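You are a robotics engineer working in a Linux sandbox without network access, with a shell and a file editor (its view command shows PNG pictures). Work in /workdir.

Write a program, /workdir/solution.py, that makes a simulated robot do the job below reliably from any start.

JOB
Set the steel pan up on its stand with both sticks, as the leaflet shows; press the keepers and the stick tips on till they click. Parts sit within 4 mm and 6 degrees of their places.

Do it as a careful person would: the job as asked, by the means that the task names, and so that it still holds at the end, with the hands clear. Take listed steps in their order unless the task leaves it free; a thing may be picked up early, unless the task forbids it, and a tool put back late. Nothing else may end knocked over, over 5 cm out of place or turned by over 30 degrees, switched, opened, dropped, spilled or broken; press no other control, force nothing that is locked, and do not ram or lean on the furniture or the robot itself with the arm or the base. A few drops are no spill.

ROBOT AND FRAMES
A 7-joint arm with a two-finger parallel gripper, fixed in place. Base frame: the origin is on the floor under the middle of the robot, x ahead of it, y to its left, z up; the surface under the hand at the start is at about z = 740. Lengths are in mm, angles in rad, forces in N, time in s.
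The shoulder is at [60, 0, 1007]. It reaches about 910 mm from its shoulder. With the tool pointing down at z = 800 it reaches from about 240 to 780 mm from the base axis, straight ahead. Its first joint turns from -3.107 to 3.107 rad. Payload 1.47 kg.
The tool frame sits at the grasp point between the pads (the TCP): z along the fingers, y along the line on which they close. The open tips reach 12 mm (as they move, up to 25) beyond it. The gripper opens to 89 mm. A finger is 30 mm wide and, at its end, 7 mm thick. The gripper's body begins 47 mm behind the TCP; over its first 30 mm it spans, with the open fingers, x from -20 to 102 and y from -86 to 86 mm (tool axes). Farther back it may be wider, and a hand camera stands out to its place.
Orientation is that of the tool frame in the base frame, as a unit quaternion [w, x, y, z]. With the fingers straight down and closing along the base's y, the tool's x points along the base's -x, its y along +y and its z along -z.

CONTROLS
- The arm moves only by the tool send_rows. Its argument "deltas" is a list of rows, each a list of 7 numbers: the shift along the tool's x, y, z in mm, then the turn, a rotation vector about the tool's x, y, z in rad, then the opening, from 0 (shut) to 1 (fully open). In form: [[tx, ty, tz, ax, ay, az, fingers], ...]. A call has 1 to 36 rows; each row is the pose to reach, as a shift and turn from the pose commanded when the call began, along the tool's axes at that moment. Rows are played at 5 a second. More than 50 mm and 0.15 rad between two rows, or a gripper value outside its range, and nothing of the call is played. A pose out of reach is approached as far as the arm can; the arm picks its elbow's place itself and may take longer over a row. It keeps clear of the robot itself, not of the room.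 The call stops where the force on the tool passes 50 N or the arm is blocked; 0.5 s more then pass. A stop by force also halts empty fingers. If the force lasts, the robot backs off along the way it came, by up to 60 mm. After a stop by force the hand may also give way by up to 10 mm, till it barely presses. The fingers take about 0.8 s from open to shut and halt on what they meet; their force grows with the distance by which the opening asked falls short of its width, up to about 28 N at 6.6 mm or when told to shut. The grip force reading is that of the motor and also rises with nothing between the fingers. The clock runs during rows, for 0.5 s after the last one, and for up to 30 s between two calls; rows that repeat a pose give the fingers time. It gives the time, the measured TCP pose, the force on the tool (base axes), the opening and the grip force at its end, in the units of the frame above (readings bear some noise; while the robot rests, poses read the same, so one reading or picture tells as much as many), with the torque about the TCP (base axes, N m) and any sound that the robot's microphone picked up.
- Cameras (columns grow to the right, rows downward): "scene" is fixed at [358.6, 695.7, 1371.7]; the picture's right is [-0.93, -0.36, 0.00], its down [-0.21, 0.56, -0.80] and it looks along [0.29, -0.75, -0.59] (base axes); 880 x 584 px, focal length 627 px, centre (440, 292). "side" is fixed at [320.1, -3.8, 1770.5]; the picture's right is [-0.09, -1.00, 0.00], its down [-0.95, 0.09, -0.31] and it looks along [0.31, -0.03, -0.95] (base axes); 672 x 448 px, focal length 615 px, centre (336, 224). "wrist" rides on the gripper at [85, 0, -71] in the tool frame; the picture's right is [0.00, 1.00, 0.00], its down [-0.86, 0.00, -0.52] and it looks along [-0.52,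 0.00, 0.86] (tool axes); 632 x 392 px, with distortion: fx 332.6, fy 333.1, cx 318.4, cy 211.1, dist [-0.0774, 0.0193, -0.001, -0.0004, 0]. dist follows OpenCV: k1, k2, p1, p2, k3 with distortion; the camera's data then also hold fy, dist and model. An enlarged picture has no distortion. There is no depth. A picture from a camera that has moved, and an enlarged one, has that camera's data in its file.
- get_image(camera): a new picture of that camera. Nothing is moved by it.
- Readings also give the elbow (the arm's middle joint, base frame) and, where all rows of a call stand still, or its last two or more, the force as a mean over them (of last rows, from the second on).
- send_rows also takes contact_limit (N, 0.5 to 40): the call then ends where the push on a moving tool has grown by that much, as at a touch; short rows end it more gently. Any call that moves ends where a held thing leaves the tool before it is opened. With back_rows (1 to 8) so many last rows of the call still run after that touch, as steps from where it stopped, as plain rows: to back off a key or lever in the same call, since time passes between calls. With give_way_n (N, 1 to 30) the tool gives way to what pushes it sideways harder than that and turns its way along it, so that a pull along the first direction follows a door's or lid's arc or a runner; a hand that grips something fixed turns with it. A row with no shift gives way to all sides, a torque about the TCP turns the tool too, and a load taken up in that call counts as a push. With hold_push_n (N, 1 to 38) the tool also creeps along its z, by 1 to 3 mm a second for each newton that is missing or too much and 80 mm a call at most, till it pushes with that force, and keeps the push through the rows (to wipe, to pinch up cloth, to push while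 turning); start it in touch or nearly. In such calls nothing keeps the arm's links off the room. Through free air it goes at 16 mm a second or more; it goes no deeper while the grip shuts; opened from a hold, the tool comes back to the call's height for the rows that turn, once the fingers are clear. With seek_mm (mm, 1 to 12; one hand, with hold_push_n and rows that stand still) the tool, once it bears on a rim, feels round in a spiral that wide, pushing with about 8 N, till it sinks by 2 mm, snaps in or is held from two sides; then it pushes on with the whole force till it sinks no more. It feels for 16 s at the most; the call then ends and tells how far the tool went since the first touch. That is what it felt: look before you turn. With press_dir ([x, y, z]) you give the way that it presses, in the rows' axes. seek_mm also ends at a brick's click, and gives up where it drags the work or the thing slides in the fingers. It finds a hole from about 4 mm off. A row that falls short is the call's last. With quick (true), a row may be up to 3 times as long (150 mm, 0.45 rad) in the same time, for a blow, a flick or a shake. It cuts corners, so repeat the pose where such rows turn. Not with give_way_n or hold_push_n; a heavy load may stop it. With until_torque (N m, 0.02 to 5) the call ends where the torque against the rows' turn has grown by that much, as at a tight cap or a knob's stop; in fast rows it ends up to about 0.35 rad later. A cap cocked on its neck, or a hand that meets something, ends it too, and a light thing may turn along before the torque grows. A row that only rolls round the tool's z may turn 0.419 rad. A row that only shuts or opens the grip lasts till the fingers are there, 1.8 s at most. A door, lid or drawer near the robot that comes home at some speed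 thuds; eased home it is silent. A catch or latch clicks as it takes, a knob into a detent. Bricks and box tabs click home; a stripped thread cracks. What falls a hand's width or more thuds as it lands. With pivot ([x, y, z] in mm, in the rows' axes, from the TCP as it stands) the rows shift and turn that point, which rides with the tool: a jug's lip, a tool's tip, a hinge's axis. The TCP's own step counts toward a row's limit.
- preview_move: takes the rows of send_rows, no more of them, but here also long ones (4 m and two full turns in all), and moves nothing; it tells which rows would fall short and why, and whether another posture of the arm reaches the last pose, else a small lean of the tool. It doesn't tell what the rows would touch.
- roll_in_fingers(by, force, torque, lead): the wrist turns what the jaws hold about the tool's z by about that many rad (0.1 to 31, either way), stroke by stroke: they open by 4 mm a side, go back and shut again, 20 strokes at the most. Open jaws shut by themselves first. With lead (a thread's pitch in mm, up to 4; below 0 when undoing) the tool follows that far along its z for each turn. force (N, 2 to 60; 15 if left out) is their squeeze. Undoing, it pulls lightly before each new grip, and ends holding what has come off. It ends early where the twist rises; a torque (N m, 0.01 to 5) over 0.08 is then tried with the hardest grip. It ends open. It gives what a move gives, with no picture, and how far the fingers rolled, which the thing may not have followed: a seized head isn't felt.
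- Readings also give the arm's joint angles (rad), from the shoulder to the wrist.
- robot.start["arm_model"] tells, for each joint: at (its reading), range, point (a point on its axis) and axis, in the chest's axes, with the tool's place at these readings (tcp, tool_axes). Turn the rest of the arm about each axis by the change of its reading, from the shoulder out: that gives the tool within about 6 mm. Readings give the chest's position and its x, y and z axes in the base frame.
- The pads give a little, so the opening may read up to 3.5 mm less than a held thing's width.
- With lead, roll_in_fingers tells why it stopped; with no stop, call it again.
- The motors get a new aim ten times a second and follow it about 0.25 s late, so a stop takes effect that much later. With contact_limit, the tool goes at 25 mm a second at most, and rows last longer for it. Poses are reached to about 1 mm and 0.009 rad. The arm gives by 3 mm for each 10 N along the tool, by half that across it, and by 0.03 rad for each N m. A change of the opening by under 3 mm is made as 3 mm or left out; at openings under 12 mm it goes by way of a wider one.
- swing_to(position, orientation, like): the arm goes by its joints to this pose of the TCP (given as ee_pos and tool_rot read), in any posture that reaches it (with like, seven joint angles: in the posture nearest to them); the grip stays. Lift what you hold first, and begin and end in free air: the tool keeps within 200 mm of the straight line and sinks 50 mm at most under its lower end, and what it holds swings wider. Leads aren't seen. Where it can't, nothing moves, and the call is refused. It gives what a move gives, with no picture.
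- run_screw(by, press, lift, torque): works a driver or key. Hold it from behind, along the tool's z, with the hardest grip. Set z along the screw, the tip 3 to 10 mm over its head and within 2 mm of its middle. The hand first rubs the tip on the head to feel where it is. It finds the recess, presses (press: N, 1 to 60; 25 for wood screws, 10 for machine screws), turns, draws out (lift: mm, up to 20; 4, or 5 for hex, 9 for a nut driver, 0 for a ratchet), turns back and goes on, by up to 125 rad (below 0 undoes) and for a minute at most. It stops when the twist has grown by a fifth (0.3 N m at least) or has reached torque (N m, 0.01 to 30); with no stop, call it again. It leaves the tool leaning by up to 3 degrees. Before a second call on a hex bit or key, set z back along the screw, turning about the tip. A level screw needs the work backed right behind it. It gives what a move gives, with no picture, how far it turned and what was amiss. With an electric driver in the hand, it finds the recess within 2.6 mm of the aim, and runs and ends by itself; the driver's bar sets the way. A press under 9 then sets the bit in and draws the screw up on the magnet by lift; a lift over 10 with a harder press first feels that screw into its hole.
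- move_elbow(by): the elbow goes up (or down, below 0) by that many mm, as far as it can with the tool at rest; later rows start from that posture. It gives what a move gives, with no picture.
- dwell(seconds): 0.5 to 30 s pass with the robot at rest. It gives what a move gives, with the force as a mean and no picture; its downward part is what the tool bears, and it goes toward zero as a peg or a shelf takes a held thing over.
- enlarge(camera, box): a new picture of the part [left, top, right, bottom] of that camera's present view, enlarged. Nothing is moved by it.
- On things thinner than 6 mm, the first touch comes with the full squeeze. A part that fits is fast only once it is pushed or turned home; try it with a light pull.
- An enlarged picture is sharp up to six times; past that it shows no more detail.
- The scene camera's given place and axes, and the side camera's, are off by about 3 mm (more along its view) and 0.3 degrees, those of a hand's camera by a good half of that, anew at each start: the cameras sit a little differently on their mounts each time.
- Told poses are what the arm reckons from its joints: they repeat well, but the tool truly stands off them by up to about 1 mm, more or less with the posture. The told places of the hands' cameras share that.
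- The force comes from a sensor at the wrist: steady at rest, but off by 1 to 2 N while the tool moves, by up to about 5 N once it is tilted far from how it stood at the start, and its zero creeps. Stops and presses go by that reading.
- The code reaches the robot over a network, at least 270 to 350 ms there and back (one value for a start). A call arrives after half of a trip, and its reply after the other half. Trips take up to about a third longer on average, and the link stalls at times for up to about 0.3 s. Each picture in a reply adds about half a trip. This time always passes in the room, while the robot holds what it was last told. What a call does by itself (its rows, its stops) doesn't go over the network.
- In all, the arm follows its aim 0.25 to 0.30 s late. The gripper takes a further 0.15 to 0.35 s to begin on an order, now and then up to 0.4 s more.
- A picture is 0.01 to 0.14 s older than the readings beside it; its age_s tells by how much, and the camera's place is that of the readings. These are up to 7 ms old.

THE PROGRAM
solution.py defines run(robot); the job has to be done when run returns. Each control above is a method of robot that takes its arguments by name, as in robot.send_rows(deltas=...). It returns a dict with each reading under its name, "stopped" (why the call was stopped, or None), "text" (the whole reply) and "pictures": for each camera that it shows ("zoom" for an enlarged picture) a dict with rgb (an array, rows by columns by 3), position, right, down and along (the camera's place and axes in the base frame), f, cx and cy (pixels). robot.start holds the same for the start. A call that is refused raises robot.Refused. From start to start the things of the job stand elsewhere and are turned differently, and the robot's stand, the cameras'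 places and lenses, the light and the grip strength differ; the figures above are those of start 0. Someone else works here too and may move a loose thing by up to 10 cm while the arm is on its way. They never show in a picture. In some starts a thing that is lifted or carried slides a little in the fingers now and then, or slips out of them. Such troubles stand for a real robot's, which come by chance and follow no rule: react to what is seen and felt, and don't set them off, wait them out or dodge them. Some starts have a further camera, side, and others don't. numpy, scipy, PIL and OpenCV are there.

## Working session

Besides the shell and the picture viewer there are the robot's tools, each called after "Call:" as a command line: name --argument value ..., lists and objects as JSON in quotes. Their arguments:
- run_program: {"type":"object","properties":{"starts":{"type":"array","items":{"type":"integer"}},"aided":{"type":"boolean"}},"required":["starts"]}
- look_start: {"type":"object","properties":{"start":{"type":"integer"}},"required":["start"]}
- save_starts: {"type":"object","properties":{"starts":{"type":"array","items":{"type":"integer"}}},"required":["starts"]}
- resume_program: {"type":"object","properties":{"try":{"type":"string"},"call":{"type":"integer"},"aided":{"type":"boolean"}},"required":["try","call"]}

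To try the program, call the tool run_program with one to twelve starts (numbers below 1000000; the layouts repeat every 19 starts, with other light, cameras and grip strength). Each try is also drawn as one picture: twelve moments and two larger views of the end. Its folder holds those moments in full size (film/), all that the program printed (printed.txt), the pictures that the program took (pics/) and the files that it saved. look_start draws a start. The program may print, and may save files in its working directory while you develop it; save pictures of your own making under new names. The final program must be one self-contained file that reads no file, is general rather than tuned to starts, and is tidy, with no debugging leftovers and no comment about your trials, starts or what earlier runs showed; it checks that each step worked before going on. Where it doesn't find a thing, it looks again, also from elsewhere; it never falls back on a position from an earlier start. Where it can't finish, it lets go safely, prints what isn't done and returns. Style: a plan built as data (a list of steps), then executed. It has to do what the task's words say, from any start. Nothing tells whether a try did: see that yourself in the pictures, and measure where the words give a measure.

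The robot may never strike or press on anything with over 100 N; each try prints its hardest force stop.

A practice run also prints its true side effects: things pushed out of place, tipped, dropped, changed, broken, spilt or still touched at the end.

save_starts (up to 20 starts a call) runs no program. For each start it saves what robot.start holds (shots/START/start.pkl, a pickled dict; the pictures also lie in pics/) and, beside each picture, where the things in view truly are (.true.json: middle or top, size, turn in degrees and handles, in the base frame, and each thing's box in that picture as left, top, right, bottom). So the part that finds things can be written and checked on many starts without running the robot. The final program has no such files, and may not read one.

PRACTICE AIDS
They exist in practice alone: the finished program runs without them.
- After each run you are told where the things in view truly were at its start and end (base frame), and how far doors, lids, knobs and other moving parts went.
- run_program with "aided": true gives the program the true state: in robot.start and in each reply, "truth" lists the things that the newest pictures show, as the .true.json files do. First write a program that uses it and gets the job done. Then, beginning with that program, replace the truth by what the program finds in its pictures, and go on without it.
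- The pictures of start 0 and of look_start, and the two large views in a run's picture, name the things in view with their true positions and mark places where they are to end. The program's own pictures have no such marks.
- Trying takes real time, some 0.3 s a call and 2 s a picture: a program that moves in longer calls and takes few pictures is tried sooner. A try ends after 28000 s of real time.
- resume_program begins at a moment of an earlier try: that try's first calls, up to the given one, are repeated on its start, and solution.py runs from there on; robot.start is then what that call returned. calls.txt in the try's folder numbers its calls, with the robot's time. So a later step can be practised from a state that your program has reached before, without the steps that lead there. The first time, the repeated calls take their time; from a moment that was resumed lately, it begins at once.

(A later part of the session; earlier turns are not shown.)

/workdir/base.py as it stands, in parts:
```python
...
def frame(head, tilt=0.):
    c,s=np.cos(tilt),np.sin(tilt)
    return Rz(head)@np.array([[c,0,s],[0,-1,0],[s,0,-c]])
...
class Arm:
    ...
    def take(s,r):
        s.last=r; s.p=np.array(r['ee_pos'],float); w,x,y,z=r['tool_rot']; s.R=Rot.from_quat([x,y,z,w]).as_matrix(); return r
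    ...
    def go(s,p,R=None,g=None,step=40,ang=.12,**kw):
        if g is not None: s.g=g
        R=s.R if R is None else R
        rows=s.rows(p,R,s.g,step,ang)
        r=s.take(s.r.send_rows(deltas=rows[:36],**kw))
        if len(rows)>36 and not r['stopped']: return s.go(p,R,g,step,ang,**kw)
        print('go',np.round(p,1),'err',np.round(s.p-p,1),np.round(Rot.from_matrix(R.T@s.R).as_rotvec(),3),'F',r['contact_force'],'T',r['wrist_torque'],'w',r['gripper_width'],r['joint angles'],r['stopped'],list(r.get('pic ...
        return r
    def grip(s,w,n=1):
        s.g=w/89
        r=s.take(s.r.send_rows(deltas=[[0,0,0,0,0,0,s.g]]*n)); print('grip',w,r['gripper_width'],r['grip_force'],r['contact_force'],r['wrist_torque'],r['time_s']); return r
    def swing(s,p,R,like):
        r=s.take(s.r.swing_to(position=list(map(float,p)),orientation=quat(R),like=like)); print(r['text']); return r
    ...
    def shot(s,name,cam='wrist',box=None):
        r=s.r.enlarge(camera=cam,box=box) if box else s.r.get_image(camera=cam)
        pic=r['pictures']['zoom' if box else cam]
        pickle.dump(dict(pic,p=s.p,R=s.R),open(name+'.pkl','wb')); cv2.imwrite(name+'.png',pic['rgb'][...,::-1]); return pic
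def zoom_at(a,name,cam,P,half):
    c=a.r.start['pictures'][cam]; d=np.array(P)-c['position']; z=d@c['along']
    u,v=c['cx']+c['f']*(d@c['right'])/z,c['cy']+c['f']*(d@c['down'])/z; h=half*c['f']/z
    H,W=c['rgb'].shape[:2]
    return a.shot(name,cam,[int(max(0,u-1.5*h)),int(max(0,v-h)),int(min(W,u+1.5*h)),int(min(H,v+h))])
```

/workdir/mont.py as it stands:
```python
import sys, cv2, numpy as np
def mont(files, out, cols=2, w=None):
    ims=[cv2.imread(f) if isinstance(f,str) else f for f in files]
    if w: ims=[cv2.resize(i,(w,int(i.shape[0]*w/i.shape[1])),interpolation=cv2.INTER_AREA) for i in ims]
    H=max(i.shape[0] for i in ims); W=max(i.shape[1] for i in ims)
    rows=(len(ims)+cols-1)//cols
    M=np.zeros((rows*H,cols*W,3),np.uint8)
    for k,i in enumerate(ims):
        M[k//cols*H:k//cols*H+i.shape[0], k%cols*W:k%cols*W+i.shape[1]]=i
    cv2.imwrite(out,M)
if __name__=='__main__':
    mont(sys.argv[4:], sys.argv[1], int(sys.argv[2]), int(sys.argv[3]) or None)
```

Call:
run_program --starts '[0]' --aided true

```text
start 0: the program ran to its end; ended at 120 s after 63 calls; force stops 0; side effects: none; picture: runs/005_start0/film.png
truly, at the start (base frame, mm): steel pan plinth middle [608.0, -43.0, 766.0], turned -83.0 degrees; yellow fork post middle [710.0, 351.0, 835.0], turned -85.0 degrees; pan stick middle [721.0, 226.0, 819.0], turned -85.0 degrees; yellow fork post middle [715.0, 291.0, 835.0], turned -85.0 degrees; pan stick middle [726.0, 171.0, 819.0], turned -85.0 degrees; green brace middle [760.0, -108.0, 746.0], turned -108.0 degrees; steel pan middle [685.0, -354.0, 791.0], turned 0.0 degrees; black keeper middle [510.0, 307.0, 748.0], turned -71.0 degrees; orange stick tip middle [645.0, 238.0, 750.0], turned -106.0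 degrees; black keeper middle [641.0, 357.0, 748.0], turned -77.0 degrees; orange stick tip middle [591.0, 231.0, 750.0], turned -78.0 degrees
truly, at the end (base frame, mm): steel pan plinth middle [608.0, -43.0, 766.0], turned -83.0 degrees; yellow fork post middle [710.0, 351.0, 835.0], turned -85.0 degrees; pan stick middle [721.0, 226.0, 819.0], turned -85.0 degrees; yellow fork post middle [715.0, 291.0, 835.0], turned -85.0 degrees; pan stick middle [726.0, 171.0, 819.0], turned -85.0 degrees; green brace middle [760.0, -108.0, 746.0], turned -108.0 degrees; steel pan middle [628.0, -337.0, 791.0], turned 0.0 degrees; black keeper middle [510.0, 307.0, 748.0], turned -71.0 degrees; orange stick tip middle [645.0, 238.0, 750.0], turned -106.0 degrees; black keeper middle [641.0, 357.0, 748.0], turned -77.0 degrees; orange stick tip middle [591.0, 231.0, 750.0], turned -78.0 degrees; leaflet middle [948.0, -72.0, 873.0], turned -94.0 degrees
 -0.6 -0.6] [-0.006  0.003 -0.001] F [-0.1, 0.0, -0.3] T [-0.02, -0.04, -0.01] w 19.5 [-0.634, 0.677, 0.066, 1.367, -0.052, 1.103, 1.011] None [] 80.5
go [ 593. -354.  850.] err [0.5 0.3 0.6] [ 0.003  0.    -0.003] F [-0.6, 0.3, 0.0] T [-0.05, -0.1, -0.01] w 19.5 [-0.661, 0.695, 0.105, 1.395, -0.077, 1.052, 1.025] None [] 83.5
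go [ 593.5 -353.7  851.6] err [ 0.2 -0.1  0.3] [ 0.001  0.001 -0.   ] F [-0.3, 0.4, 0.1] T [-0.07, -0.05, -0.02] w 19.5 [-0.661, 0.693, 0.105, 1.393, -0.077, 1.056, 1.025] None [] 84.5
grip 0 0.0 22.4 [-0.3, 0.4, 0.0] [-0.06, -0.06, -0.01] 86.9
time_s: 86.9
ee_pos: [593.7, -353.8, 851.9]
tool_rot: [-0.001, 0.708, -0.706, 0.002]
contact_force: [-0.3, 0.4, 0.0]
mean force: [-0.24, 0.38, 0.09]
wrist_torque: [-0.06, -0.06, -0.01]
gripper_width: 0.0
grip_force: 22.4
joint angles: [-0.661, 0.693, 0.105, 1.393, -0.077, 1.056, 1.025]
elbow: [243.1, -135.2, 1199.0]
joints allow a turn about the tool's z of: [2.269, -4.538]
chest position: [-0.1, 0.1, 1007.0]
chest axes: [[1.0, 0.0, 0.0], [0.0, 1.0, 0.0], [0.0, 0.0, 1.0]]
go [ 593.7 -353.8  881.9] err [-0.1  0.1 -0.1] [0. 0. 0.] F [-0.5, 0.1, -0.1] T [-0.01, -0.08, -0.02] w 0.0 [-0.66, 0.661, 0.103, 1.36, -0.07, 1.121, 1.021] None [] 89.8
time_s: 91.7
ee_pos: [593.5, -353.7, 881.6]
tool_rot: [-0.001, 0.708, -0.706, 0.002]
contact_force: [-0.4, 0.1, -0.1]
mean force: [-0.43, 0.11, -0.04]
wrist_torque: [-0.01, -0.07, -0.02]
gripper_width: 0.0
grip_force: 22.7
joint angles: [-0.66, 0.661, 0.103, 1.36, -0.07, 1.121, 1.021]
elbow: [238.0, -131.0, 1206.1]
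chest position: [-0.1, 0.1, 1007.0]
chest axes: [[1.0, 0.0, 0.0], [0.0, 1.0, 0.0], [0.0, 0.0, 1.0]]
time_s: 113.8
ee_pos: [593.5, -353.7, 881.6]
tool_rot: [-0.001, 0.708, -0.706, 0.002]
contact_force: [-0.4, 0.2, 0.0]
mean force: [-0.39, 0.11, -0.01]
wrist_torque: [-0.03, -0.07, -0.02]
gripper_width: 0.0
grip_force: 23.2
joint angles: [-0.66, 0.661, 0.103, 1.36, -0.07, 1.121, 1.021]
elbow: [238.0, -131.0, 1206.1]
chest position: [-0.1, 0.1, 1007.0]
chest axes: [[1.0, 0.0, 0.0], [0.0, 1.0, 0.0], [0.0, 0.0, 1.0]]
[{'name': 'steel pan', 'centre': [628.0, -337.0, 791.0], 'size': [254.0, 182.0, 102.0], 'yaw': 0.0, 'tilt': 0, 'foot_top_z': [740.0, 842.0], 'handles': [[720.0, -337.0, 832.0], [537.0, -338.0, 832.0]]}]
go [ 593.6 -353.7  851.8] err [ 0.1  0.5 -0.4] [-0.001 -0.001  0.   ] F [0.1, 0.1, 0.0] T [-0.02, 0.01, -0.01] w 0.0 [-0.654, 0.695, 0.098, 1.395, -0.07, 1.054, 1.021] None [] 117.8
grip 20 19.8 0.0 [0.2, 0.1, 0.0] [-0.03, 0.02, -0.01] 119.5
```

```bash
cd /workdir/runs/005_start0; cut -c1-250 printed.txt | sed -n '12,$p' | grep -v -e chest -e elbow -e joint; python3 ../../mont.py ../../v/a.png 3 640 held.png helds.png helds2.png
```

```text
go [ 560.  100. 1000.] err [-1.4  0.3 -0.1] [ 0.002 -0.    -0.004] F [0.0, 0.1, 0.1] T [-0.01, 0.0, -0.01] w 89.0 [-0.302, -0.019, 0.51, 2.011, -0.03, 0.976, 0.22] None [] 7.0
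dwell [-1.1 -0.1  0.2] [ 2. -0. -4.] [-0.1, 0.1, 0.0] [0.0, -0.01, -0.01] 8.3
dwell [-1.1 -0.1  0.2] [ 2. -0. -4.] [-0.1, 0.1, 0.0] [-0.01, 0.0, 0.0] 9.7
dwell [-1.1 -0.1  0.2] [ 2. -0. -4.] [-0.1, 0.1, 0.0] [-0.01, -0.01, -0.01] 11.0
zero [-1.5  0.4  0.3] [ 2. -0. -4.] [-0.2, 0.2, 0.1] [-0.02, -0.03, -0.01] 12.9
zero [-1.5  0.3  0.3] [ 2. -0. -4.] [-0.2, 0.2, 0.1] [-0.03, -0.03, -0.01] 14.0
zero [-1.5  0.3  0.3] [ 2. -0. -4.] [-0.2, 0.2, 0.2] [-0.02, -0.02, -0.01] 15.1
zero [-1.5  0.3  0.3] [ 2. -0. -4.] [-0.1, 0.1, 0.2] [-0.01, -0.02, -0.01] 16.2
zero [-1.5  0.3  0.3] [ 2. -0. -4.] [-0.1, 0.2, 0.2] [-0.03, -0.01, -0.01] 17.3
zero3 [-1.5  0.3  0.3] [ 2. -0. -4.] [-0.1, 0.2, 0.3] [-0.02, 0.0, -0.01] 18.9
zero3 [-1.5  0.3  0.3] [ 2. -0. -4.] [0.0, 0.2, 0.1] [-0.03, 0.0, -0.01] 20.4
zero3 [-1.5  0.3  0.3] [ 2. -0. -4.] [0.0, 0.3, 0.2] [-0.03, 0.0, -0.01] 21.9
corr [-0.2 -0.2  0.3] [ 2. -2. -4.] [-0.2, 0.2, 0.4] [-0.03, -0.02, -0.01] 23.0
corr [ 0.2  0.  -0.7] [-1. -0.  6.] [-0.4, 0.5, 0.1] [-0.06, -0.05, -0.02] 24.1
corr [-0.2 -0.2  0.3] [ 2. -0. -4.] [-0.4, 0.1, 0.3] [0.0, -0.05, -0.01] 25.2
corr [0.1 0.6 0.4] [-2.  2.  2.] [-0.3, -0.1, -0.4] [0.0, -0.04, -0.01] 26.4
corr+hold [ 0.1 -0.2 -0.7] [-2. -0.  2.] [-0.3, -0.1, -0.1] [0.01, -0.04, 0.0] 27.9
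corr+hold [ 0.3 -0.1  0.5] [-2.  2.  2.] [-0.3, 0.3, -0.2] [-0.04, -0.05, -0.01] 29.4
corr+hold [-0.2  0.8 -0.8] [-1. -0. -6.] [-0.3, 0.1, 0.2] [0.0, -0.02, -0.01] 30.9
corr+hold [ 0.3 -0.2  0.4] [ 6. -2.  3.] [0.0, 0.1, 0.1] [-0.01, 0.01, -0.01] 32.4
corr+cl [-0.5 -0.5  0.4] [-2.  2.  2.] [-0.1, 0.4, -0.1] [-0.06, -0.02, -0.01] 33.5
corr+cl [ 0.1 -0.1 -0.7] [-2. -0.  2.] [-0.1, 0.0, 0.2] [0.02, -0.01, -0.01] 34.6
corr+cl [-0.2  0.7  0.7] [ 1.  2. -6.] [-0.3, 0.1, -0.1] [-0.01, -0.05, -0.01] 35.7
corr+cl [ 0.4 -0.3 -0.5] [ 6. -2.  3.] [0.1, 0.0, 0.1] [0.01, 0.01, 0.0] 36.8
z10 [  1.4  -0.3 -10.1] [ 6. -2.  3.] [0.2, 0.1, 0.2] [0.0, 0.03, -0.01] 37.9
z10 [-0.2 -0.7  0.2] [ 6. -2.  3.] [0.0, 0.0, 0.1] [0.0, 0.0, -0.01] 39.0
z10 [ 1.3  0.1 -9.9] [ 6. -2.  3.] [-0.1, 0.0, 0.0] [0.01, -0.01, -0.01] 40.1
z10 [-0.1 -0.8  0.4] [ 6. -2.  3.] [-0.2, 0.2, -0.4] [-0.02, -0.03, -0.01] 41.2
z10 [ 1.6 -0.2 -9.8] [ 6. -2.  3.] [-0.1, 0.4, 0.0] [-0.05, -0.02, -0.01] 42.3
z10 [ 0.  -0.7  0.1] [ 6. -2.  3.] [0.0, 0.2, -0.1] [-0.03, 0.0, -0.01] 43.4
z10cl [  2.   -0.1 -10.2] [ 6. -2.  3.] [-0.1, 0.1, 0.4] [-0.01, -0.02, -0.01] 44.7
z10cl [-0.4 -1.1  0.3] [ 6. -2.  3.] [-0.1, 0.1, -0.4] [-0.01, -0.03, -0.02] 46.0
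z10cl [  1.6  -0.1 -10.9] [ 6. -4.  3.] [-0.3, -0.4, -0.5] [0.06, -0.05, 0.0] 47.3
z10cl [-0.5 -0.4  0.1] [ 6. -2.  3.] [0.2, 0.0, -0.2] [0.0, 0.01, -0.02] 48.6
z10cl [  1.9   0.1 -10.3] [ 6. -4.  3.] [-0.1, 0.1, 0.0] [-0.01, -0.01, -0.01] 49.9
z10cl [ 0.4 -0.8 -0.1] [ 6. -2.  3.] [-0.4, 0.0, 0.2] [0.0, -0.06, -0.02] 51.2
z10slow [  1.7   0.1 -10.3] [ 6. -2.  3.] [0.2, 0.0, -0.1] [0.01, 0.03, 0.0] 54.1
z10slow [ 0.5 -0.4 -0.3] [ 6. -2.  3.] [-0.2, 0.6, -0.2] [-0.08, -0.03, -0.03] 57.0
z10slow [  1.5  -0.1 -10.2] [ 6. -2.  3.] [-0.2, 0.1, 0.2] [0.0, -0.03, -0.01] 59.9
z10slow [ 0.3 -0.9 -0.1] [ 6. -2.  3.] [-0.1, -0.1, -0.1] [0.01, -0.02, -0.01] 62.8
z10slow [ 1.8 -0.2 -9.9] [ 6. -2.  3.] [0.0, -0.1, 0.0] [0.02, -0.01, -0.01] 65.7
z10slow [ 0.5 -0.6 -0.2] [ 6. -2.  5.] [0.3, 0.1, -0.5] [-0.01, 0.03, -0.01] 68.6
y.3 [ 0.4 -0.4 -0.3] [ 6. -2.  5.] [0.3, 0.2, -0.3] [-0.03, 0.03, -0.02] 69.7
y.3 [ 0.4 -0.4 -0.3] [ 6. -2.  5.] [0.2, 0.1, -0.4] [-0.02, 0.02, -0.01] 70.8
y.3 [-0.2 -1.9 -0.3] [ 6. -2.  5.] [-0.1, 0.1, -0.3] [0.0, -0.02, -0.01] 71.9
y.3 [-0.2 -1.8 -0.4] [ 6. -2.  5.] [-0.1, 0.1, -0.2] [-0.01, -0.03, -0.02] 73.0
y.3 [-0.2 -1.8 -0.4] [ 6. -2.  5.] [-0.2, 0.1, -0.3] [-0.01, -0.04, -0.01] 74.1
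y.3 [-0.2 -1.8 -0.4] [ 6. -2.  5.] [-0.2, 0.1, -0.2] [-0.01, -0.04, -0.02] 75.2
go [ 593.5 -353.5  950. ] err [ 0.8 -0.3  1.2] [ 0.004 -0.001  0.   ] F [-0.3, 0.3, 0.0] T [-0.06, -0.04, 0.0] w 19.5 [-0.641, 0.623, 0.084, 1.22, -0.047, 1.299, 1.011] None [] 78.9
go [ 593. -354.  870.] err [-0.6 -0.6 -0.6] [-0.006  0.003 -0.001] F [-0.1, 0.0, -0.3] T [-0.02, -0.04, -0.01] w 19.5 [-0.634, 0.677, 0.066, 1.367, -0.052, 1.103, 1.011] None [] 80.5
go [ 593. -354.  850.] err [0.5 0.3 0.6] [ 0.003  0.    -0.003] F [-0.6, 0.3, 0.0] T [-0.05, -0.1, -0.01] w 19.5 [-0.661, 0.695, 0.105, 1.395, -0.077, 1.052, 1.025] None [] 83.5
go [ 593.5 -353.7  851.6] err [ 0.2 -0.1  0.3] [ 0.001  0.001 -0.   ] F [-0.3, 0.4, 0.1] T [-0.07, -0.05, -0.02] w 19.5 [-0.661, 0.693, 0.105, 1.393, -0.077, 1.056, 1.025] None [] 84.5
grip 0 0.0 22.4 [-0.3, 0.4, 0.0] [-0.06, -0.06, -0.01] 86.9
time_s: 86.9
ee_pos: [593.7, -353.8, 851.9]
tool_rot: [-0.001, 0.708, -0.706, 0.002]
contact_force: [-0.3, 0.4, 0.0]
mean force: [-0.24, 0.38, 0.09]
wrist_torque: [-0.06, -0.06, -0.01]
gripper_width: 0.0
grip_force: 22.4
go [ 593.7 -353.8  881.9] err [-0.1  0.1 -0.1] [0. 0. 0.] F [-0.5, 0.1, -0.1] T [-0.01, -0.08, -0.02] w 0.0 [-0.66, 0.661, 0.103, 1.36, -0.07, 1.121, 1.021] None [] 89.8
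time_s: 91.7
ee_pos: [593.5, -353.7, 881.6]
tool_rot: [-0.001, 0.708, -0.706, 0.002]
contact_force: [-0.4, 0.1, -0.1]
mean force: [-0.43, 0.11, -0.04]
wrist_torque: [-0.01, -0.07, -0.02]
gripper_width: 0.0
grip_force: 22.7
time_s: 113.8
ee_pos: [593.5, -353.7, 881.6]
tool_rot: [-0.001, 0.708, -0.706, 0.002]
contact_force: [-0.4, 0.2, 0.0]
mean force: [-0.39, 0.11, -0.01]
wrist_torque: [-0.03, -0.07, -0.02]
gripper_width: 0.0
grip_force: 23.2
[{'name': 'steel pan', 'centre': [628.0, -337.0, 791.0], 'size': [254.0, 182.0, 102.0], 'yaw': 0.0, 'tilt': 0, 'foot_top_z': [740.0, 842.0], 'handles': [[720.0, -337.0, 832.0], [537.0, -338.0, 832.0]]}]
go [ 593.6 -353.7  851.8] err [ 0.1  0.5 -0.4] [-0.001 -0.001  0.   ] F [0.1, 0.1, 0.0] T [-0.02, 0.01, -0.01] w 0.0 [-0.654, 0.695, 0.098, 1.395, -0.07, 1.054, 1.021] None [] 117.8
grip 20 19.8 0.0 [0.2, 0.1, 0.0] [-0.03, 0.02, -0.01] 119.5
```

View /workdir/v/a.png

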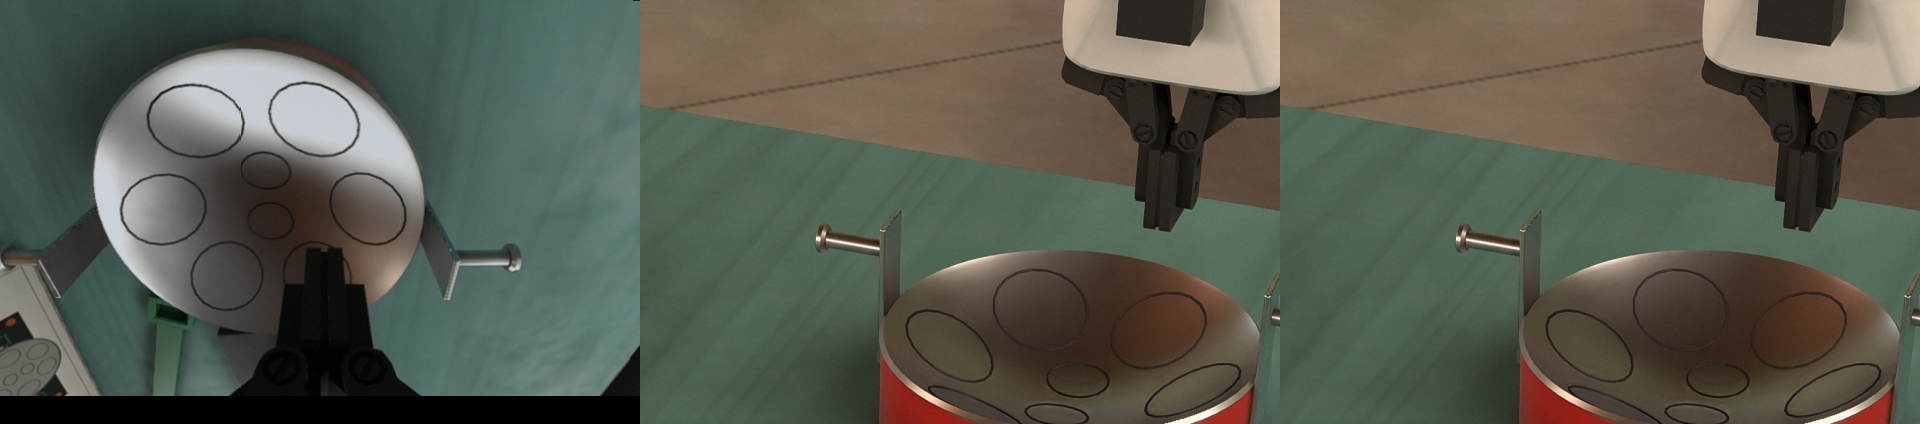

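```bash
cd /workdir; cat base.py > solution.py; cat >> solution.py <<'E'
def run(robot):
    a=Arm(robot)
    a.swing([480,-100,1080],frame(0,20*D),[0,0,0,1.7,0,1.4,0])
    R=frame(0,10*D); P=np.array([560,100,1000.])
    def rep(tag,r):
        a.take(r); print(tag,np.round(a.p-P,1),np.round(Rot.from_matrix(R.T@a.R).as_rotvec()*1000),(np.array(r['joint angles'])*1000).round().astype(int),r['contact_force'])
    a.go(P,R)
    for s in (1,-1):
        for i in range(16): rep('y',robot.send_rows(deltas=[[0,.25*s,0,0,0,0,1]]))
    for s in (1,-1):
        for i in range(14): rep('rz',robot.send_rows(deltas=[[0,0,0,0,0,.0015*s,1]]))
    for i in range(4): rep('wig',robot.send_rows(deltas=[[6,6,6,.03,.03,.03,1],[0,0,0,0,0,0,1]]))
    for i in range(4): rep('wig-',robot.send_rows(deltas=[[-6,-6,-6,-.03,-.03,-.03,1],[0,0,0,0,0,0,1]]))
    for i in range(4): rep('wigd',robot.send_rows(deltas=[[2*k,2*k,2*k,.01*k,.01*k,.01*k,1] for k in (1,-.8,.6,-.45,.3,-.2,.1,0)]))
    def pan():
        t=[t for t in robot.get_image(camera='scene')['truth'] if t['name']=='steel pan'][0]; print(t); return np.array(t['centre'])
    a.go([593.5,-353.5,950],frame(-90*D),g=20/89); pan(); a.go([593.,-354,900],frame(-90*D)); c=pan()
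    x,y=c[0]-91.5,c[1]
    a.go([x,y,900],frame(-90*D)); a.go([x,y,870],frame(-90*D));  a.go([x,y,850],frame(-90*D),step=2,contact_limit=3)
    a.go(a.p+[0,0,1]); print(a.grip(0,4)['text'])
    a.go(a.p+[0,0,30],step=3); print(robot.dwell(seconds=1)['text']); pan()
    a.shot('held'); zoom_at(a,'helds','scene',c+[0,0,50],100)
    print(robot.dwell(seconds=20)['text']); pan()
    zoom_at(a,'helds2','scene',c+[0,0,50],100)
    a.go(a.p-[0,0,30],step=3); a.grip(20)
E
```

```text
(no output)
```

Call:
run_program --starts '[0]' --aided true

```text
start 0: the program ran to its end; ended at 144 s after 93 calls; force stops 0; side effects: none; picture: runs/006_start0/film.png
truly, at the start (base frame, mm): steel pan plinth middle [608.0, -43.0, 766.0], turned -83.0 degrees; yellow fork post middle [710.0, 351.0, 835.0], turned -85.0 degrees; pan stick middle [721.0, 226.0, 819.0], turned -85.0 degrees; yellow fork post middle [715.0, 291.0, 835.0], turned -85.0 degrees; pan stick middle [726.0, 171.0, 819.0], turned -85.0 degrees; green brace middle [760.0, -108.0, 746.0], turned -108.0 degrees; steel pan middle [685.0, -354.0, 791.0], turned 0.0 degrees; black keeper middle [510.0, 307.0, 748.0], turned -71.0 degrees; orange stick tip middle [645.0, 238.0, 750.0], turned -106.0 degrees; black keeper middle [641.0, 357.0, 748.0], turned -77.0 degrees; orange stick tip middle [591.0, 231.0, 750.0], turned -78.0 degrees
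truly, at the end (base frame, mm): steel pan plinth middle [608.0, -43.0, 766.0], turned -83.0 degrees; yellow fork post middle [710.0, 351.0, 835.0], turned -85.0 degrees; pan stick middle [721.0, 226.0, 819.0], turned -85.0 degrees; yellow fork post middle [715.0, 291.0, 835.0], turned -85.0 degrees; pan stick middle [726.0, 171.0, 819.0], turned -85.0 degrees; green brace middle [760.0, -108.0, 746.0], turned -108.0 degrees; steel pan middle [685.0, -354.0, 791.0], turned 0.0 degrees; black keeper middle [510.0, 307.0, 748.0], turned -71.0 degrees; orange stick tip middle [645.0, 238.0, 750.0], turned -106.0 degrees; black keeper middle [641.0, 357.0, 748.0], turned -77.0 degrees; orange stick tip middle [591.0, 231.0, 750.0], turned -78.0 degrees; leaflet middle [948.0, -72.0, 873.0], turned -94.0 degrees
as was asked; the commanded pose now lies on the row's line, as far along as the tool got [] 106.4
go [ 594.  -354.7  856. ] err [-0.3  0.7  0.3] [ 0.003 -0.    -0.003] F [-0.1, 0.0, 0.0] T [-0.01, -0.02, -0.01] w 19.5 [-0.639, 0.689, 0.072, 1.384, -0.049, 1.068, 1.011] None [] 107.5
grip 0 3.2 25.7 [-0.1, -0.3, -0.1] [-0.02, 0.0, -0.13] 109.8
time_s: 109.8
ee_pos: [593.5, -354.5, 856.2]
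tool_rot: [0.001, -0.706, 0.708, 0.0]
contact_force: [-0.1, -0.3, -0.1]
mean force: [-0.07, -0.04, -0.05]
wrist_torque: [-0.02, 0.0, -0.13]
gripper_width: 3.2
grip_force: 25.7
joint angles: [-0.637, 0.689, 0.07, 1.384, -0.049, 1.068, 1.014]
elbow: [245.0, -132.0, 1200.0]
joints allow a turn about the tool's z of: [2.269, -4.363]
chest position: [-0.1, 0.1, 1007.0]
chest axes: [[1.0, 0.0, 0.0], [0.0, 1.0, 0.0], [0.0, 0.0, 1.0]]
go [ 593.5 -354.5  886.2] err [-0.8  0.3 -0.5] [-0.003  0.003 -0.004] F [0.2, 0.0, -4.0] T [-0.01, 0.25, -0.01] w 4.5 [-0.632, 0.658, 0.066, 1.349, -0.049, 1.136, 1.011] None [] 112.9
time_s: 114.7
ee_pos: [592.7, -354.2, 885.7]
tool_rot: [0.001, 0.708, -0.707, 0.0]
contact_force: [-0.3, -0.1, -3.4]
mean force: [-0.31, -0.07, -3.52]
wrist_torque: [0.01, 0.23, -0.01]
gripper_width: 4.5
grip_force: 26.3
joint angles: [-0.634, 0.658, 0.066, 1.349, -0.049, 1.136, 1.009]
elbow: [240.2, -128.0, 1206.9]
chest position: [0.0, 0.1, 1007.0]
chest axes: [[1.0, 0.0, -0.0001], [0.0, 1.0, 0.0], [0.0001, 0.0, 1.0]]
{'name': 'steel pan', 'centre': [675.0, -353.0, 805.0], 'size': [254.0, 182.0, 102.0], 'yaw': 0.0, 'tilt': 10, 'foot_top_z': [734.0, 877.0], 'handles': [[772.0, -353.0, 831.0], [591.0, -353.0, 861.0]]}
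time_s: 137.3
ee_pos: [592.7, -354.2, 885.7]
tool_rot: [0.001, 0.708, -0.707, 0.0]
contact_force: [-0.2, 0.0, -3.5]
mean force: [-0.31, -0.06, -3.48]
wrist_torque: [-0.01, 0.23, 0.0]
gripper_width: 4.5
grip_force: 26.4
joint angles: [-0.634, 0.658, 0.066, 1.351, -0.047, 1.134, 1.009]
elbow: [240.2, -128.0, 1206.9]
chest position: [0.0, 0.1, 1007.0]
chest axes: [[1.0, 0.0, -0.0001], [0.0, 1.0, 0.0], [0.0001, 0.0, 1.0]]
{'name': 'steel pan', 'centre': [675.0, -353.0, 805.0], 'size': [254.0, 182.0, 102.0], 'yaw': 0.0, 'tilt': 10, 'foot_top_z': [734.0, 877.0], 'handles': [[772.0, -353.0, 831.0], [591.0, -353.0, 861.0]]}
go [ 592.7 -354.2  855.7] err [-0.1 -0.5  0.9] [ 0.008 -0.003  0.001] F [-0.5, 0.7, -1.8] T [-0.15, 0.06, 0.01] w 2.9 [-0.635, 0.682, 0.065, 1.395, -0.04, 1.059, 1.005] None [] 141.6
grip 20 19.8 0.1 [0.1, 0.2, -0.5] [-0.04, 0.01, -0.01] 143.3
```

```bash
cd /workdir/runs/006_start0; cut -c1-250 printed.txt | sed -n '12,$p' | grep -v -e chest -e elbow -e joint; python3 ../../mont.py ../../v/a.png 3 640 held.png helds.png helds2.png
```

```text
go [ 560.  100. 1000.] err [-0.7 -0.2 -1.1] [-0.004 -0.002 -0.002] F [0.0, 0.0, 0.2] T [0.01, 0.0, 0.0] w 89.0 [-0.309, -0.014, 0.518, 2.009, -0.038, 0.976, 0.229] None [] 7.0
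y [-0.7 -0.1 -1.1] [-4. -2. -2.] [-309  -14  518 2009  -40  976  229] [-0.2, -0.1, 0.3]
y [-0.7 -0.2 -1.1] [-4. -2. -2.] [-309  -14  518 2009  -40  976  229] [-0.2, -0.2, 0.3]
y [-0.7 -0.2 -1.2] [-4. -2. -2.] [-309  -14  518 2009  -40  976  229] [-0.2, -0.1, 0.3]
y [-0.6 -0.6 -1.1] [-4. -2. -2.] [-309  -14  518 2009  -40  976  227] [-0.5, 0.0, 0.3]
y [-0.5 -1.1 -1.1] [-4. -2. -2.] [-309  -14  518 2009  -38  976  227] [-0.2, -0.3, 0.2]
y [-0.5 -1.1 -1. ] [-4. -2. -2.] [-309  -14  518 2009  -38  976  227] [-0.2, -0.4, 0.2]
y [-0.5 -1.  -1. ] [-4. -2. -2.] [-309  -14  518 2009  -38  976  227] [-0.1, -0.2, 0.2]
y [-0.5 -1.1 -1. ] [-4. -2. -2.] [-309  -14  518 2009  -38  976  227] [-0.1, -0.2, 0.3]
y [-0.8 -2.4 -0.8] [-4. -2. -2.] [-311  -17  517 2012  -37  976  222] [0.0, 0.1, 0.0]
y [-0.9 -2.3 -1. ] [-4. -2. -2.] [-311  -16  517 2012  -37  976  223] [0.1, 0.1, 0.1]
y [-0.9 -2.2 -0.9] [-4. -2. -2.] [-311  -16  517 2012  -37  976  223] [0.0, 0.2, 0.0]
y [-0.9 -2.2 -0.9] [-4. -2. -2.] [-311  -16  517 2012  -37  976  223] [0.0, 0.2, 0.1]
y [-0.9 -2.2 -0.9] [-4. -2. -2.] [-311  -16  517 2012  -37  976  223] [0.0, 0.2, 0.0]
y [-0.9 -2.2 -0.9] [-4. -2. -2.] [-311  -16  517 2012  -37  976  223] [0.1, 0.1, 0.0]
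y [-0.6 -3.4 -0.7] [-4. -2. -2.] [-312  -16  515 2011  -37  976  220] [0.1, 0.0, -0.3]
y [-0.7 -3.2 -0.7] [-4. -2. -2.] [-311  -16  515 2011  -37  976  220] [0.2, 0.0, -0.3]
y [-0.7 -3.2 -0.7] [-4. -2. -2.] [-311  -16  515 2011  -37  976  220] [0.1, 0.1, -0.4]
y [-0.7 -3.2 -0.7] [-4. -2. -2.] [-311  -16  515 2011  -37  976  220] [0.1, 0.1, -0.4]
y [-1.  -2.3 -0.7] [-4. -2. -2.] [-311  -16  517 2012  -37  976  223] [-0.1, 0.1, -0.2]
y [-0.9 -2.5 -0.7] [-4. -2. -2.] [-311  -16  517 2012  -37  976  223] [-0.1, 0.1, -0.2]
y [-0.9 -2.5 -0.7] [-4. -2. -2.] [-311  -16  517 2012  -37  976  223] [-0.1, 0.1, -0.2]
y [-0.9 -2.4 -0.7] [-4. -2. -2.] [-311  -16  517 2012  -37  976  223] [-0.1, 0.0, -0.2]
y [-0.9 -2.4 -0.7] [-4. -2. -2.] [-311  -16  517 2012  -37  976  223] [-0.2, 0.2, -0.3]
y [-0.9 -2.5 -0.7] [-4. -2. -2.] [-311  -16  517 2012  -37  976  223] [-0.1, 0.2, -0.3]
y [-1.4 -1.2 -0.8] [-4. -2. -2.] [-309  -17  517 2012  -37  976  225] [0.1, 0.0, -0.1]
y [-1.4 -1.3 -0.8] [-4. -2. -2.] [-309  -17  517 2012  -37  976  225] [0.1, 0.0, -0.2]
y [-0.3 -0.7 -1.1] [-4. -2. -2.] [-309  -12  517 2009  -38  977  227] [0.0, 0.0, 0.0]
y [-0.2 -0.8 -1. ] [-4. -2. -2.] [-309  -14  517 2009  -40  976  227] [0.0, 0.0, 0.0]
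y [-0.2 -0.8 -1. ] [-4. -2. -2.] [-309  -14  517 2009  -40  976  227] [0.0, 0.0, 0.0]
y [-0.7  0.2 -1. ] [-4. -2. -2.] [-307  -14  518 2009  -40  976  229] [-0.1, -0.2, -0.1]
y [-0.6  0.  -1. ] [-4. -2. -2.] [-307  -14  518 2009  -40  976  229] [0.0, -0.2, -0.1]
y [-0.6  0.1 -1. ] [-4. -2. -2.] [-307  -14  518 2009  -40  976  229] [-0.1, -0.2, -0.1]
rz [-0.6  0.  -1. ] [-4. -2. -2.] [-307  -14  518 2009  -40  976  229] [-0.1, -0.1, -0.1]
rz [-0.6  0.  -1. ] [-4. -2. -2.] [-307  -14  518 2009  -40  977  229] [-0.1, -0.1, -0.1]
rz [-0.6  0.  -1. ] [-4. -2. -2.] [-307  -14  518 2009  -40  976  229] [-0.1, -0.2, -0.1]
rz [-0.6  0.  -1. ] [-4. -2. -2.] [-307  -14  518 2009  -40  976  229] [-0.1, -0.1, -0.1]
rz [-0.6  0.1 -1. ] [-5. -2.  8.] [-307  -14  518 2009  -42  977  239] [0.1, 0.1, 0.1]
rz [-0.6  0.1 -1. ] [-5. -2.  8.] [-307  -14  518 2009  -42  977  239] [0.0, 0.0, 0.0]
rz [-0.6  0.1 -1. ] [-5. -2.  8.] [-307  -14  518 2009  -42  977  239] [0.1, 0.2, 0.1]
rz [-0.6  0.1 -1. ] [-5. -2.  8.] [-307  -14  518 2009  -42  977  239] [0.2, 0.1, 0.1]
rz [-0.6  0.1 -1. ] [-5. -2.  8.] [-307  -14  518 2009  -42  977  239] [0.1, 0.1, 0.0]
rz [-0.6 -0.2 -1. ] [ 1. -4. 16.] [-309  -12  517 2007  -33  979  241] [0.1, 0.0, -0.1]
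rz [-0.6  0.  -1. ] [ 3. -4. 16.] [-309  -12  517 2007  -33  979  241] [0.1, -0.1, -0.1]
rz [-0.6  0.  -1. ] [ 3. -4. 16.] [-309  -12  517 2007  -33  979  241] [0.2, 0.0, -0.1]
rz [-0.6  0.  -1. ] [ 3. -4. 16.] [-309  -12  517 2007  -33  979  241] [0.2, 0.0, -0.1]
rz [-0.6  0.  -1. ] [ 3. -4. 16.] [-309  -12  517 2007  -33  979  241] [0.1, 0.0, -0.2]
rz [-0.6  0.  -1. ] [ 3. -4. 16.] [-309  -12  517 2007  -33  979  241] [0.2, 0.0, -0.1]
rz [-0.6  0.  -1. ] [ 3. -4. 16.] [-309  -12  517 2007  -33  979  241] [0.1, 0.1, 0.0]
rz [-0.6  0.  -1. ] [ 3. -4. 16.] [-309  -12  517 2007  -33  979  241] [0.1, 0.0, -0.1]
rz [-0.6  0.  -1. ] [ 3. -4. 16.] [-309  -12  517 2007  -33  979  241] [0.1, 0.0, -0.1]
rz [-0.6  0.  -1. ] [ 3. -4. 16.] [-309  -12  517 2007  -33  979  241] [0.2, 0.0, 0.0]
rz [-0.6  0.  -1. ] [ 3. -4. 16.] [-309  -12  517 2007  -33  979  241] [0.1, -0.1, 0.0]
rz [-0.6 -0.1 -1. ] [ 3. -4.  8.] [-309  -12  517 2007  -31  979  230] [0.1, 0.1, 0.0]
rz [-0.6  0.  -1. ] [ 3. -4.  8.] [-309  -12  517 2007  -31  979  230] [0.1, -0.1, 0.0]
rz [-0.6  0.  -1. ] [ 3. -4.  8.] [-309  -12  517 2007  -31  979  230] [0.1, 0.1, 0.0]
rz [-0.6 -0.1 -1. ] [ 3. -4.  8.] [-309  -12  517 2007  -31  979  230] [0.0, 0.0, 0.0]
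rz [-0.6  0.  -1. ] [ 3. -4.  8.] [-309  -12  517 2007  -31  979  230] [0.0, -0.1, 0.0]
rz [-0.6  0.2 -0.9] [-4. -2. -2.] [-307  -14  518 2009  -40  977  229] [0.2, -0.2, 0.0]
rz [-0.6  0.1 -1. ] [-4. -2. -2.] [-307  -14  517 2009  -40  977  229] [0.2, -0.3, -0.1]
rz [-0.6  0.1 -1. ] [-4. -2. -2.] [-307  -14  517 2009  -40  977  229] [0.2, -0.3, 0.1]
wig [-0.2  0.1 -0.8] [-4. -4. -2.] [-305  -12  517 2007  -38  979  229] [-0.1, 0.3, -0.2]
wig [-1.  -0.5 -0.3] [-2. -0. -0.] [-305  -17  513 2011  -37  976  229] [-0.2, -0.1, 0.1]
wig [-0.9 -0.5 -0.8] [ 0. -0.  0.] [-304  -17  511 2012  -35  974  225] [0.6, 0.0, 0.0]
wig [-0.5  0.1 -0.3] [-2.  2. -2.] [-302  -16  511 2011  -35  972  227] [-0.1, -0.4, 0.3]
wig- [-0.5  0.3 -1.1] [ 1. -0. -6.] [-300  -16  510 2012  -33  972  220] [0.0, -0.1, -0.2]
wig- [-0.7 -0.5 -0.5] [ 1.  2. -6.] [-300  -17  506 2012  -33  970  220] [-0.1, -0.1, -0.2]
wig- [-0.9  0.9 -0.1] [ 1. -0. -6.] [-297  -16  508 2011  -33  976  222] [0.0, 0.1, -0.4]
wig- [-0.4  0.9  0.4] [ 3.  2. -8.] [-295  -16  504 2009  -31  974  218] [0.0, -0.1, -0.5]
wigd [-0.5  0.  -0.6] [-2.  2. -2.] [-295  -16  504 2011  -38  972  227] [0.0, -0.2, -0.4]
wigd [-0.8 -0.2 -0.8] [-2. -0. -2.] [-293  -16  501 2011  -37  974  225] [-0.4, 0.0, 0.0]
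wigd [-0.8 -0.3 -0.7] [ 0. -0.  0.] [-291  -16  499 2011  -35  974  227] [0.1, 0.2, -0.2]
wigd [-0.6  0.1 -0.9] [-2. -0. -2.] [-290  -14  499 2011  -38  974  227] [-0.2, -0.1, 0.0]
go [ 593.5 -353.5  950. ] err [-0.5  0.7 -0.5] [ 0.    -0.006  0.003] F [-0.3, -0.2, -0.1] T [0.01, -0.06, -0.01] w 19.5 [-0.646, 0.623, 0.091, 1.225, -0.051, 1.299, 1.012] None [] 98.7
{'name': 'steel pan', 'centre': [685.0, -354.0, 791.0], 'size': [254.0, 182.0, 102.0], 'yaw': 0.0, 'tilt': 0, 'foot_top_z': [740.0, 842.0], 'handles': [[776.0, -355.0, 832.0], [593.0, -354.0, 832.0]]}
go [ 593. -354.  900.] err [ 0.2 -1.1  0.4] [0.003 0.006 0.   ] F [0.4, -0.2, 0.4] T [0.02, 0.05, -0.01] w 19.5 [-0.641, 0.644, 0.079, 1.33, -0.054, 1.162, 1.012] None [] 100.6
{'name': 'steel pan', 'centre': [685.0, -354.0, 791.0], 'size': [254.0, 182.0, 102.0], 'yaw': 0.0, 'tilt': 0, 'foot_top_z': [740.0, 842.0], 'handles': [[776.0, -355.0, 832.0], [593.0, -354.0, 832.0]]}
go [ 593.5 -354.   900. ] err [ 0.1  0.8 -0.4] [-0.001 -0.004 -0.001] F [0.1, 0.3, -0.2] T [-0.05, 0.01, -0.02] w 19.5 [-0.642, 0.651, 0.08, 1.319, -0.051, 1.176, 1.012] None [] 102.3
go [ 593.5 -354.   870. ] err [ 0.1 -0.4 -0.1] [-0.007  0.001 -0.003] F [0.1, -0.2, -0.1] T [0.03, 0.0, -0.01] w 19.5 [-0.635, 0.681, 0.072, 1.356, -0.056, 1.11, 1.014] None [] 103.5
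go [ 593.5 -354.   850. ] err [ 0.5 -0.7  5. ] [ 0.001 -0.001  0.   ] F [-0.1, 0.5, 1.4] T [-0.03, 0.03, -0.02] w 19.5 [-0.639, 0.693, 0.072, 1.381, -0.049, 1.068, 1.011] stopped in row 10: the force on the tool changed by as much as was asked; the c
go [ 594.  -354.7  856. ] err [-0.3  0.7  0.3] [ 0.003 -0.    -0.003] F [-0.1, 0.0, 0.0] T [-0.01, -0.02, -0.01] w 19.5 [-0.639, 0.689, 0.072, 1.384, -0.049, 1.068, 1.011] None [] 107.5
grip 0 3.2 25.7 [-0.1, -0.3, -0.1] [-0.02, 0.0, -0.13] 109.8
time_s: 109.8
ee_pos: [593.5, -354.5, 856.2]
tool_rot: [0.001, -0.706, 0.708, 0.0]
contact_force: [-0.1, -0.3, -0.1]
mean force: [-0.07, -0.04, -0.05]
wrist_torque: [-0.02, 0.0, -0.13]
gripper_width: 3.2
grip_force: 25.7
go [ 593.5 -354.5  886.2] err [-0.8  0.3 -0.5] [-0.003  0.003 -0.004] F [0.2, 0.0, -4.0] T [-0.01, 0.25, -0.01] w 4.5 [-0.632, 0.658, 0.066, 1.349, -0.049, 1.136, 1.011] None [] 112.9
time_s: 114.7
ee_pos: [592.7, -354.2, 885.7]
tool_rot: [0.001, 0.708, -0.707, 0.0]
contact_force: [-0.3, -0.1, -3.4]
mean force: [-0.31, -0.07, -3.52]
wrist_torque: [0.01, 0.23, -0.01]
gripper_width: 4.5
grip_force: 26.3
{'name': 'steel pan', 'centre': [675.0, -353.0, 805.0], 'size': [254.0, 182.0, 102.0], 'yaw': 0.0, 'tilt': 10, 'foot_top_z': [734.0, 877.0], 'handles': [[772.0, -353.0, 831.0], [591.0, -353.0, 861.0]]}
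time_s: 137.3
ee_pos: [592.7, -354.2, 885.7]
tool_rot: [0.001, 0.708, -0.707, 0.0]
contact_force: [-0.2, 0.0, -3.5]
mean force: [-0.31, -0.06, -3.48]
wrist_torque: [-0.01, 0.23, 0.0]
gripper_width: 4.5
grip_force: 26.4
{'name': 'steel pan', 'centre': [675.0, -353.0, 805.0], 'size': [254.0, 182.0, 102.0], 'yaw': 0.0, 'tilt': 10, 'foot_top_z': [734.0, 877.0], 'handles': [[772.0, -353.0, 831.0], [591.0, -353.0, 861.0]]}
go [ 592.7 -354.2  855.7] err [-0.1 -0.5  0.9] [ 0.008 -0.003  0.001] F [-0.5, 0.7, -1.8] T [-0.15, 0.06, 0.01] w 2.9 [-0.635, 0.682, 0.065, 1.395, -0.04, 1.059, 1.005] None [] 141.6
grip 20 19.8 0.1 [0.1, 0.2, -0.5] [-0.04, 0.01, -0.01] 143.3
```

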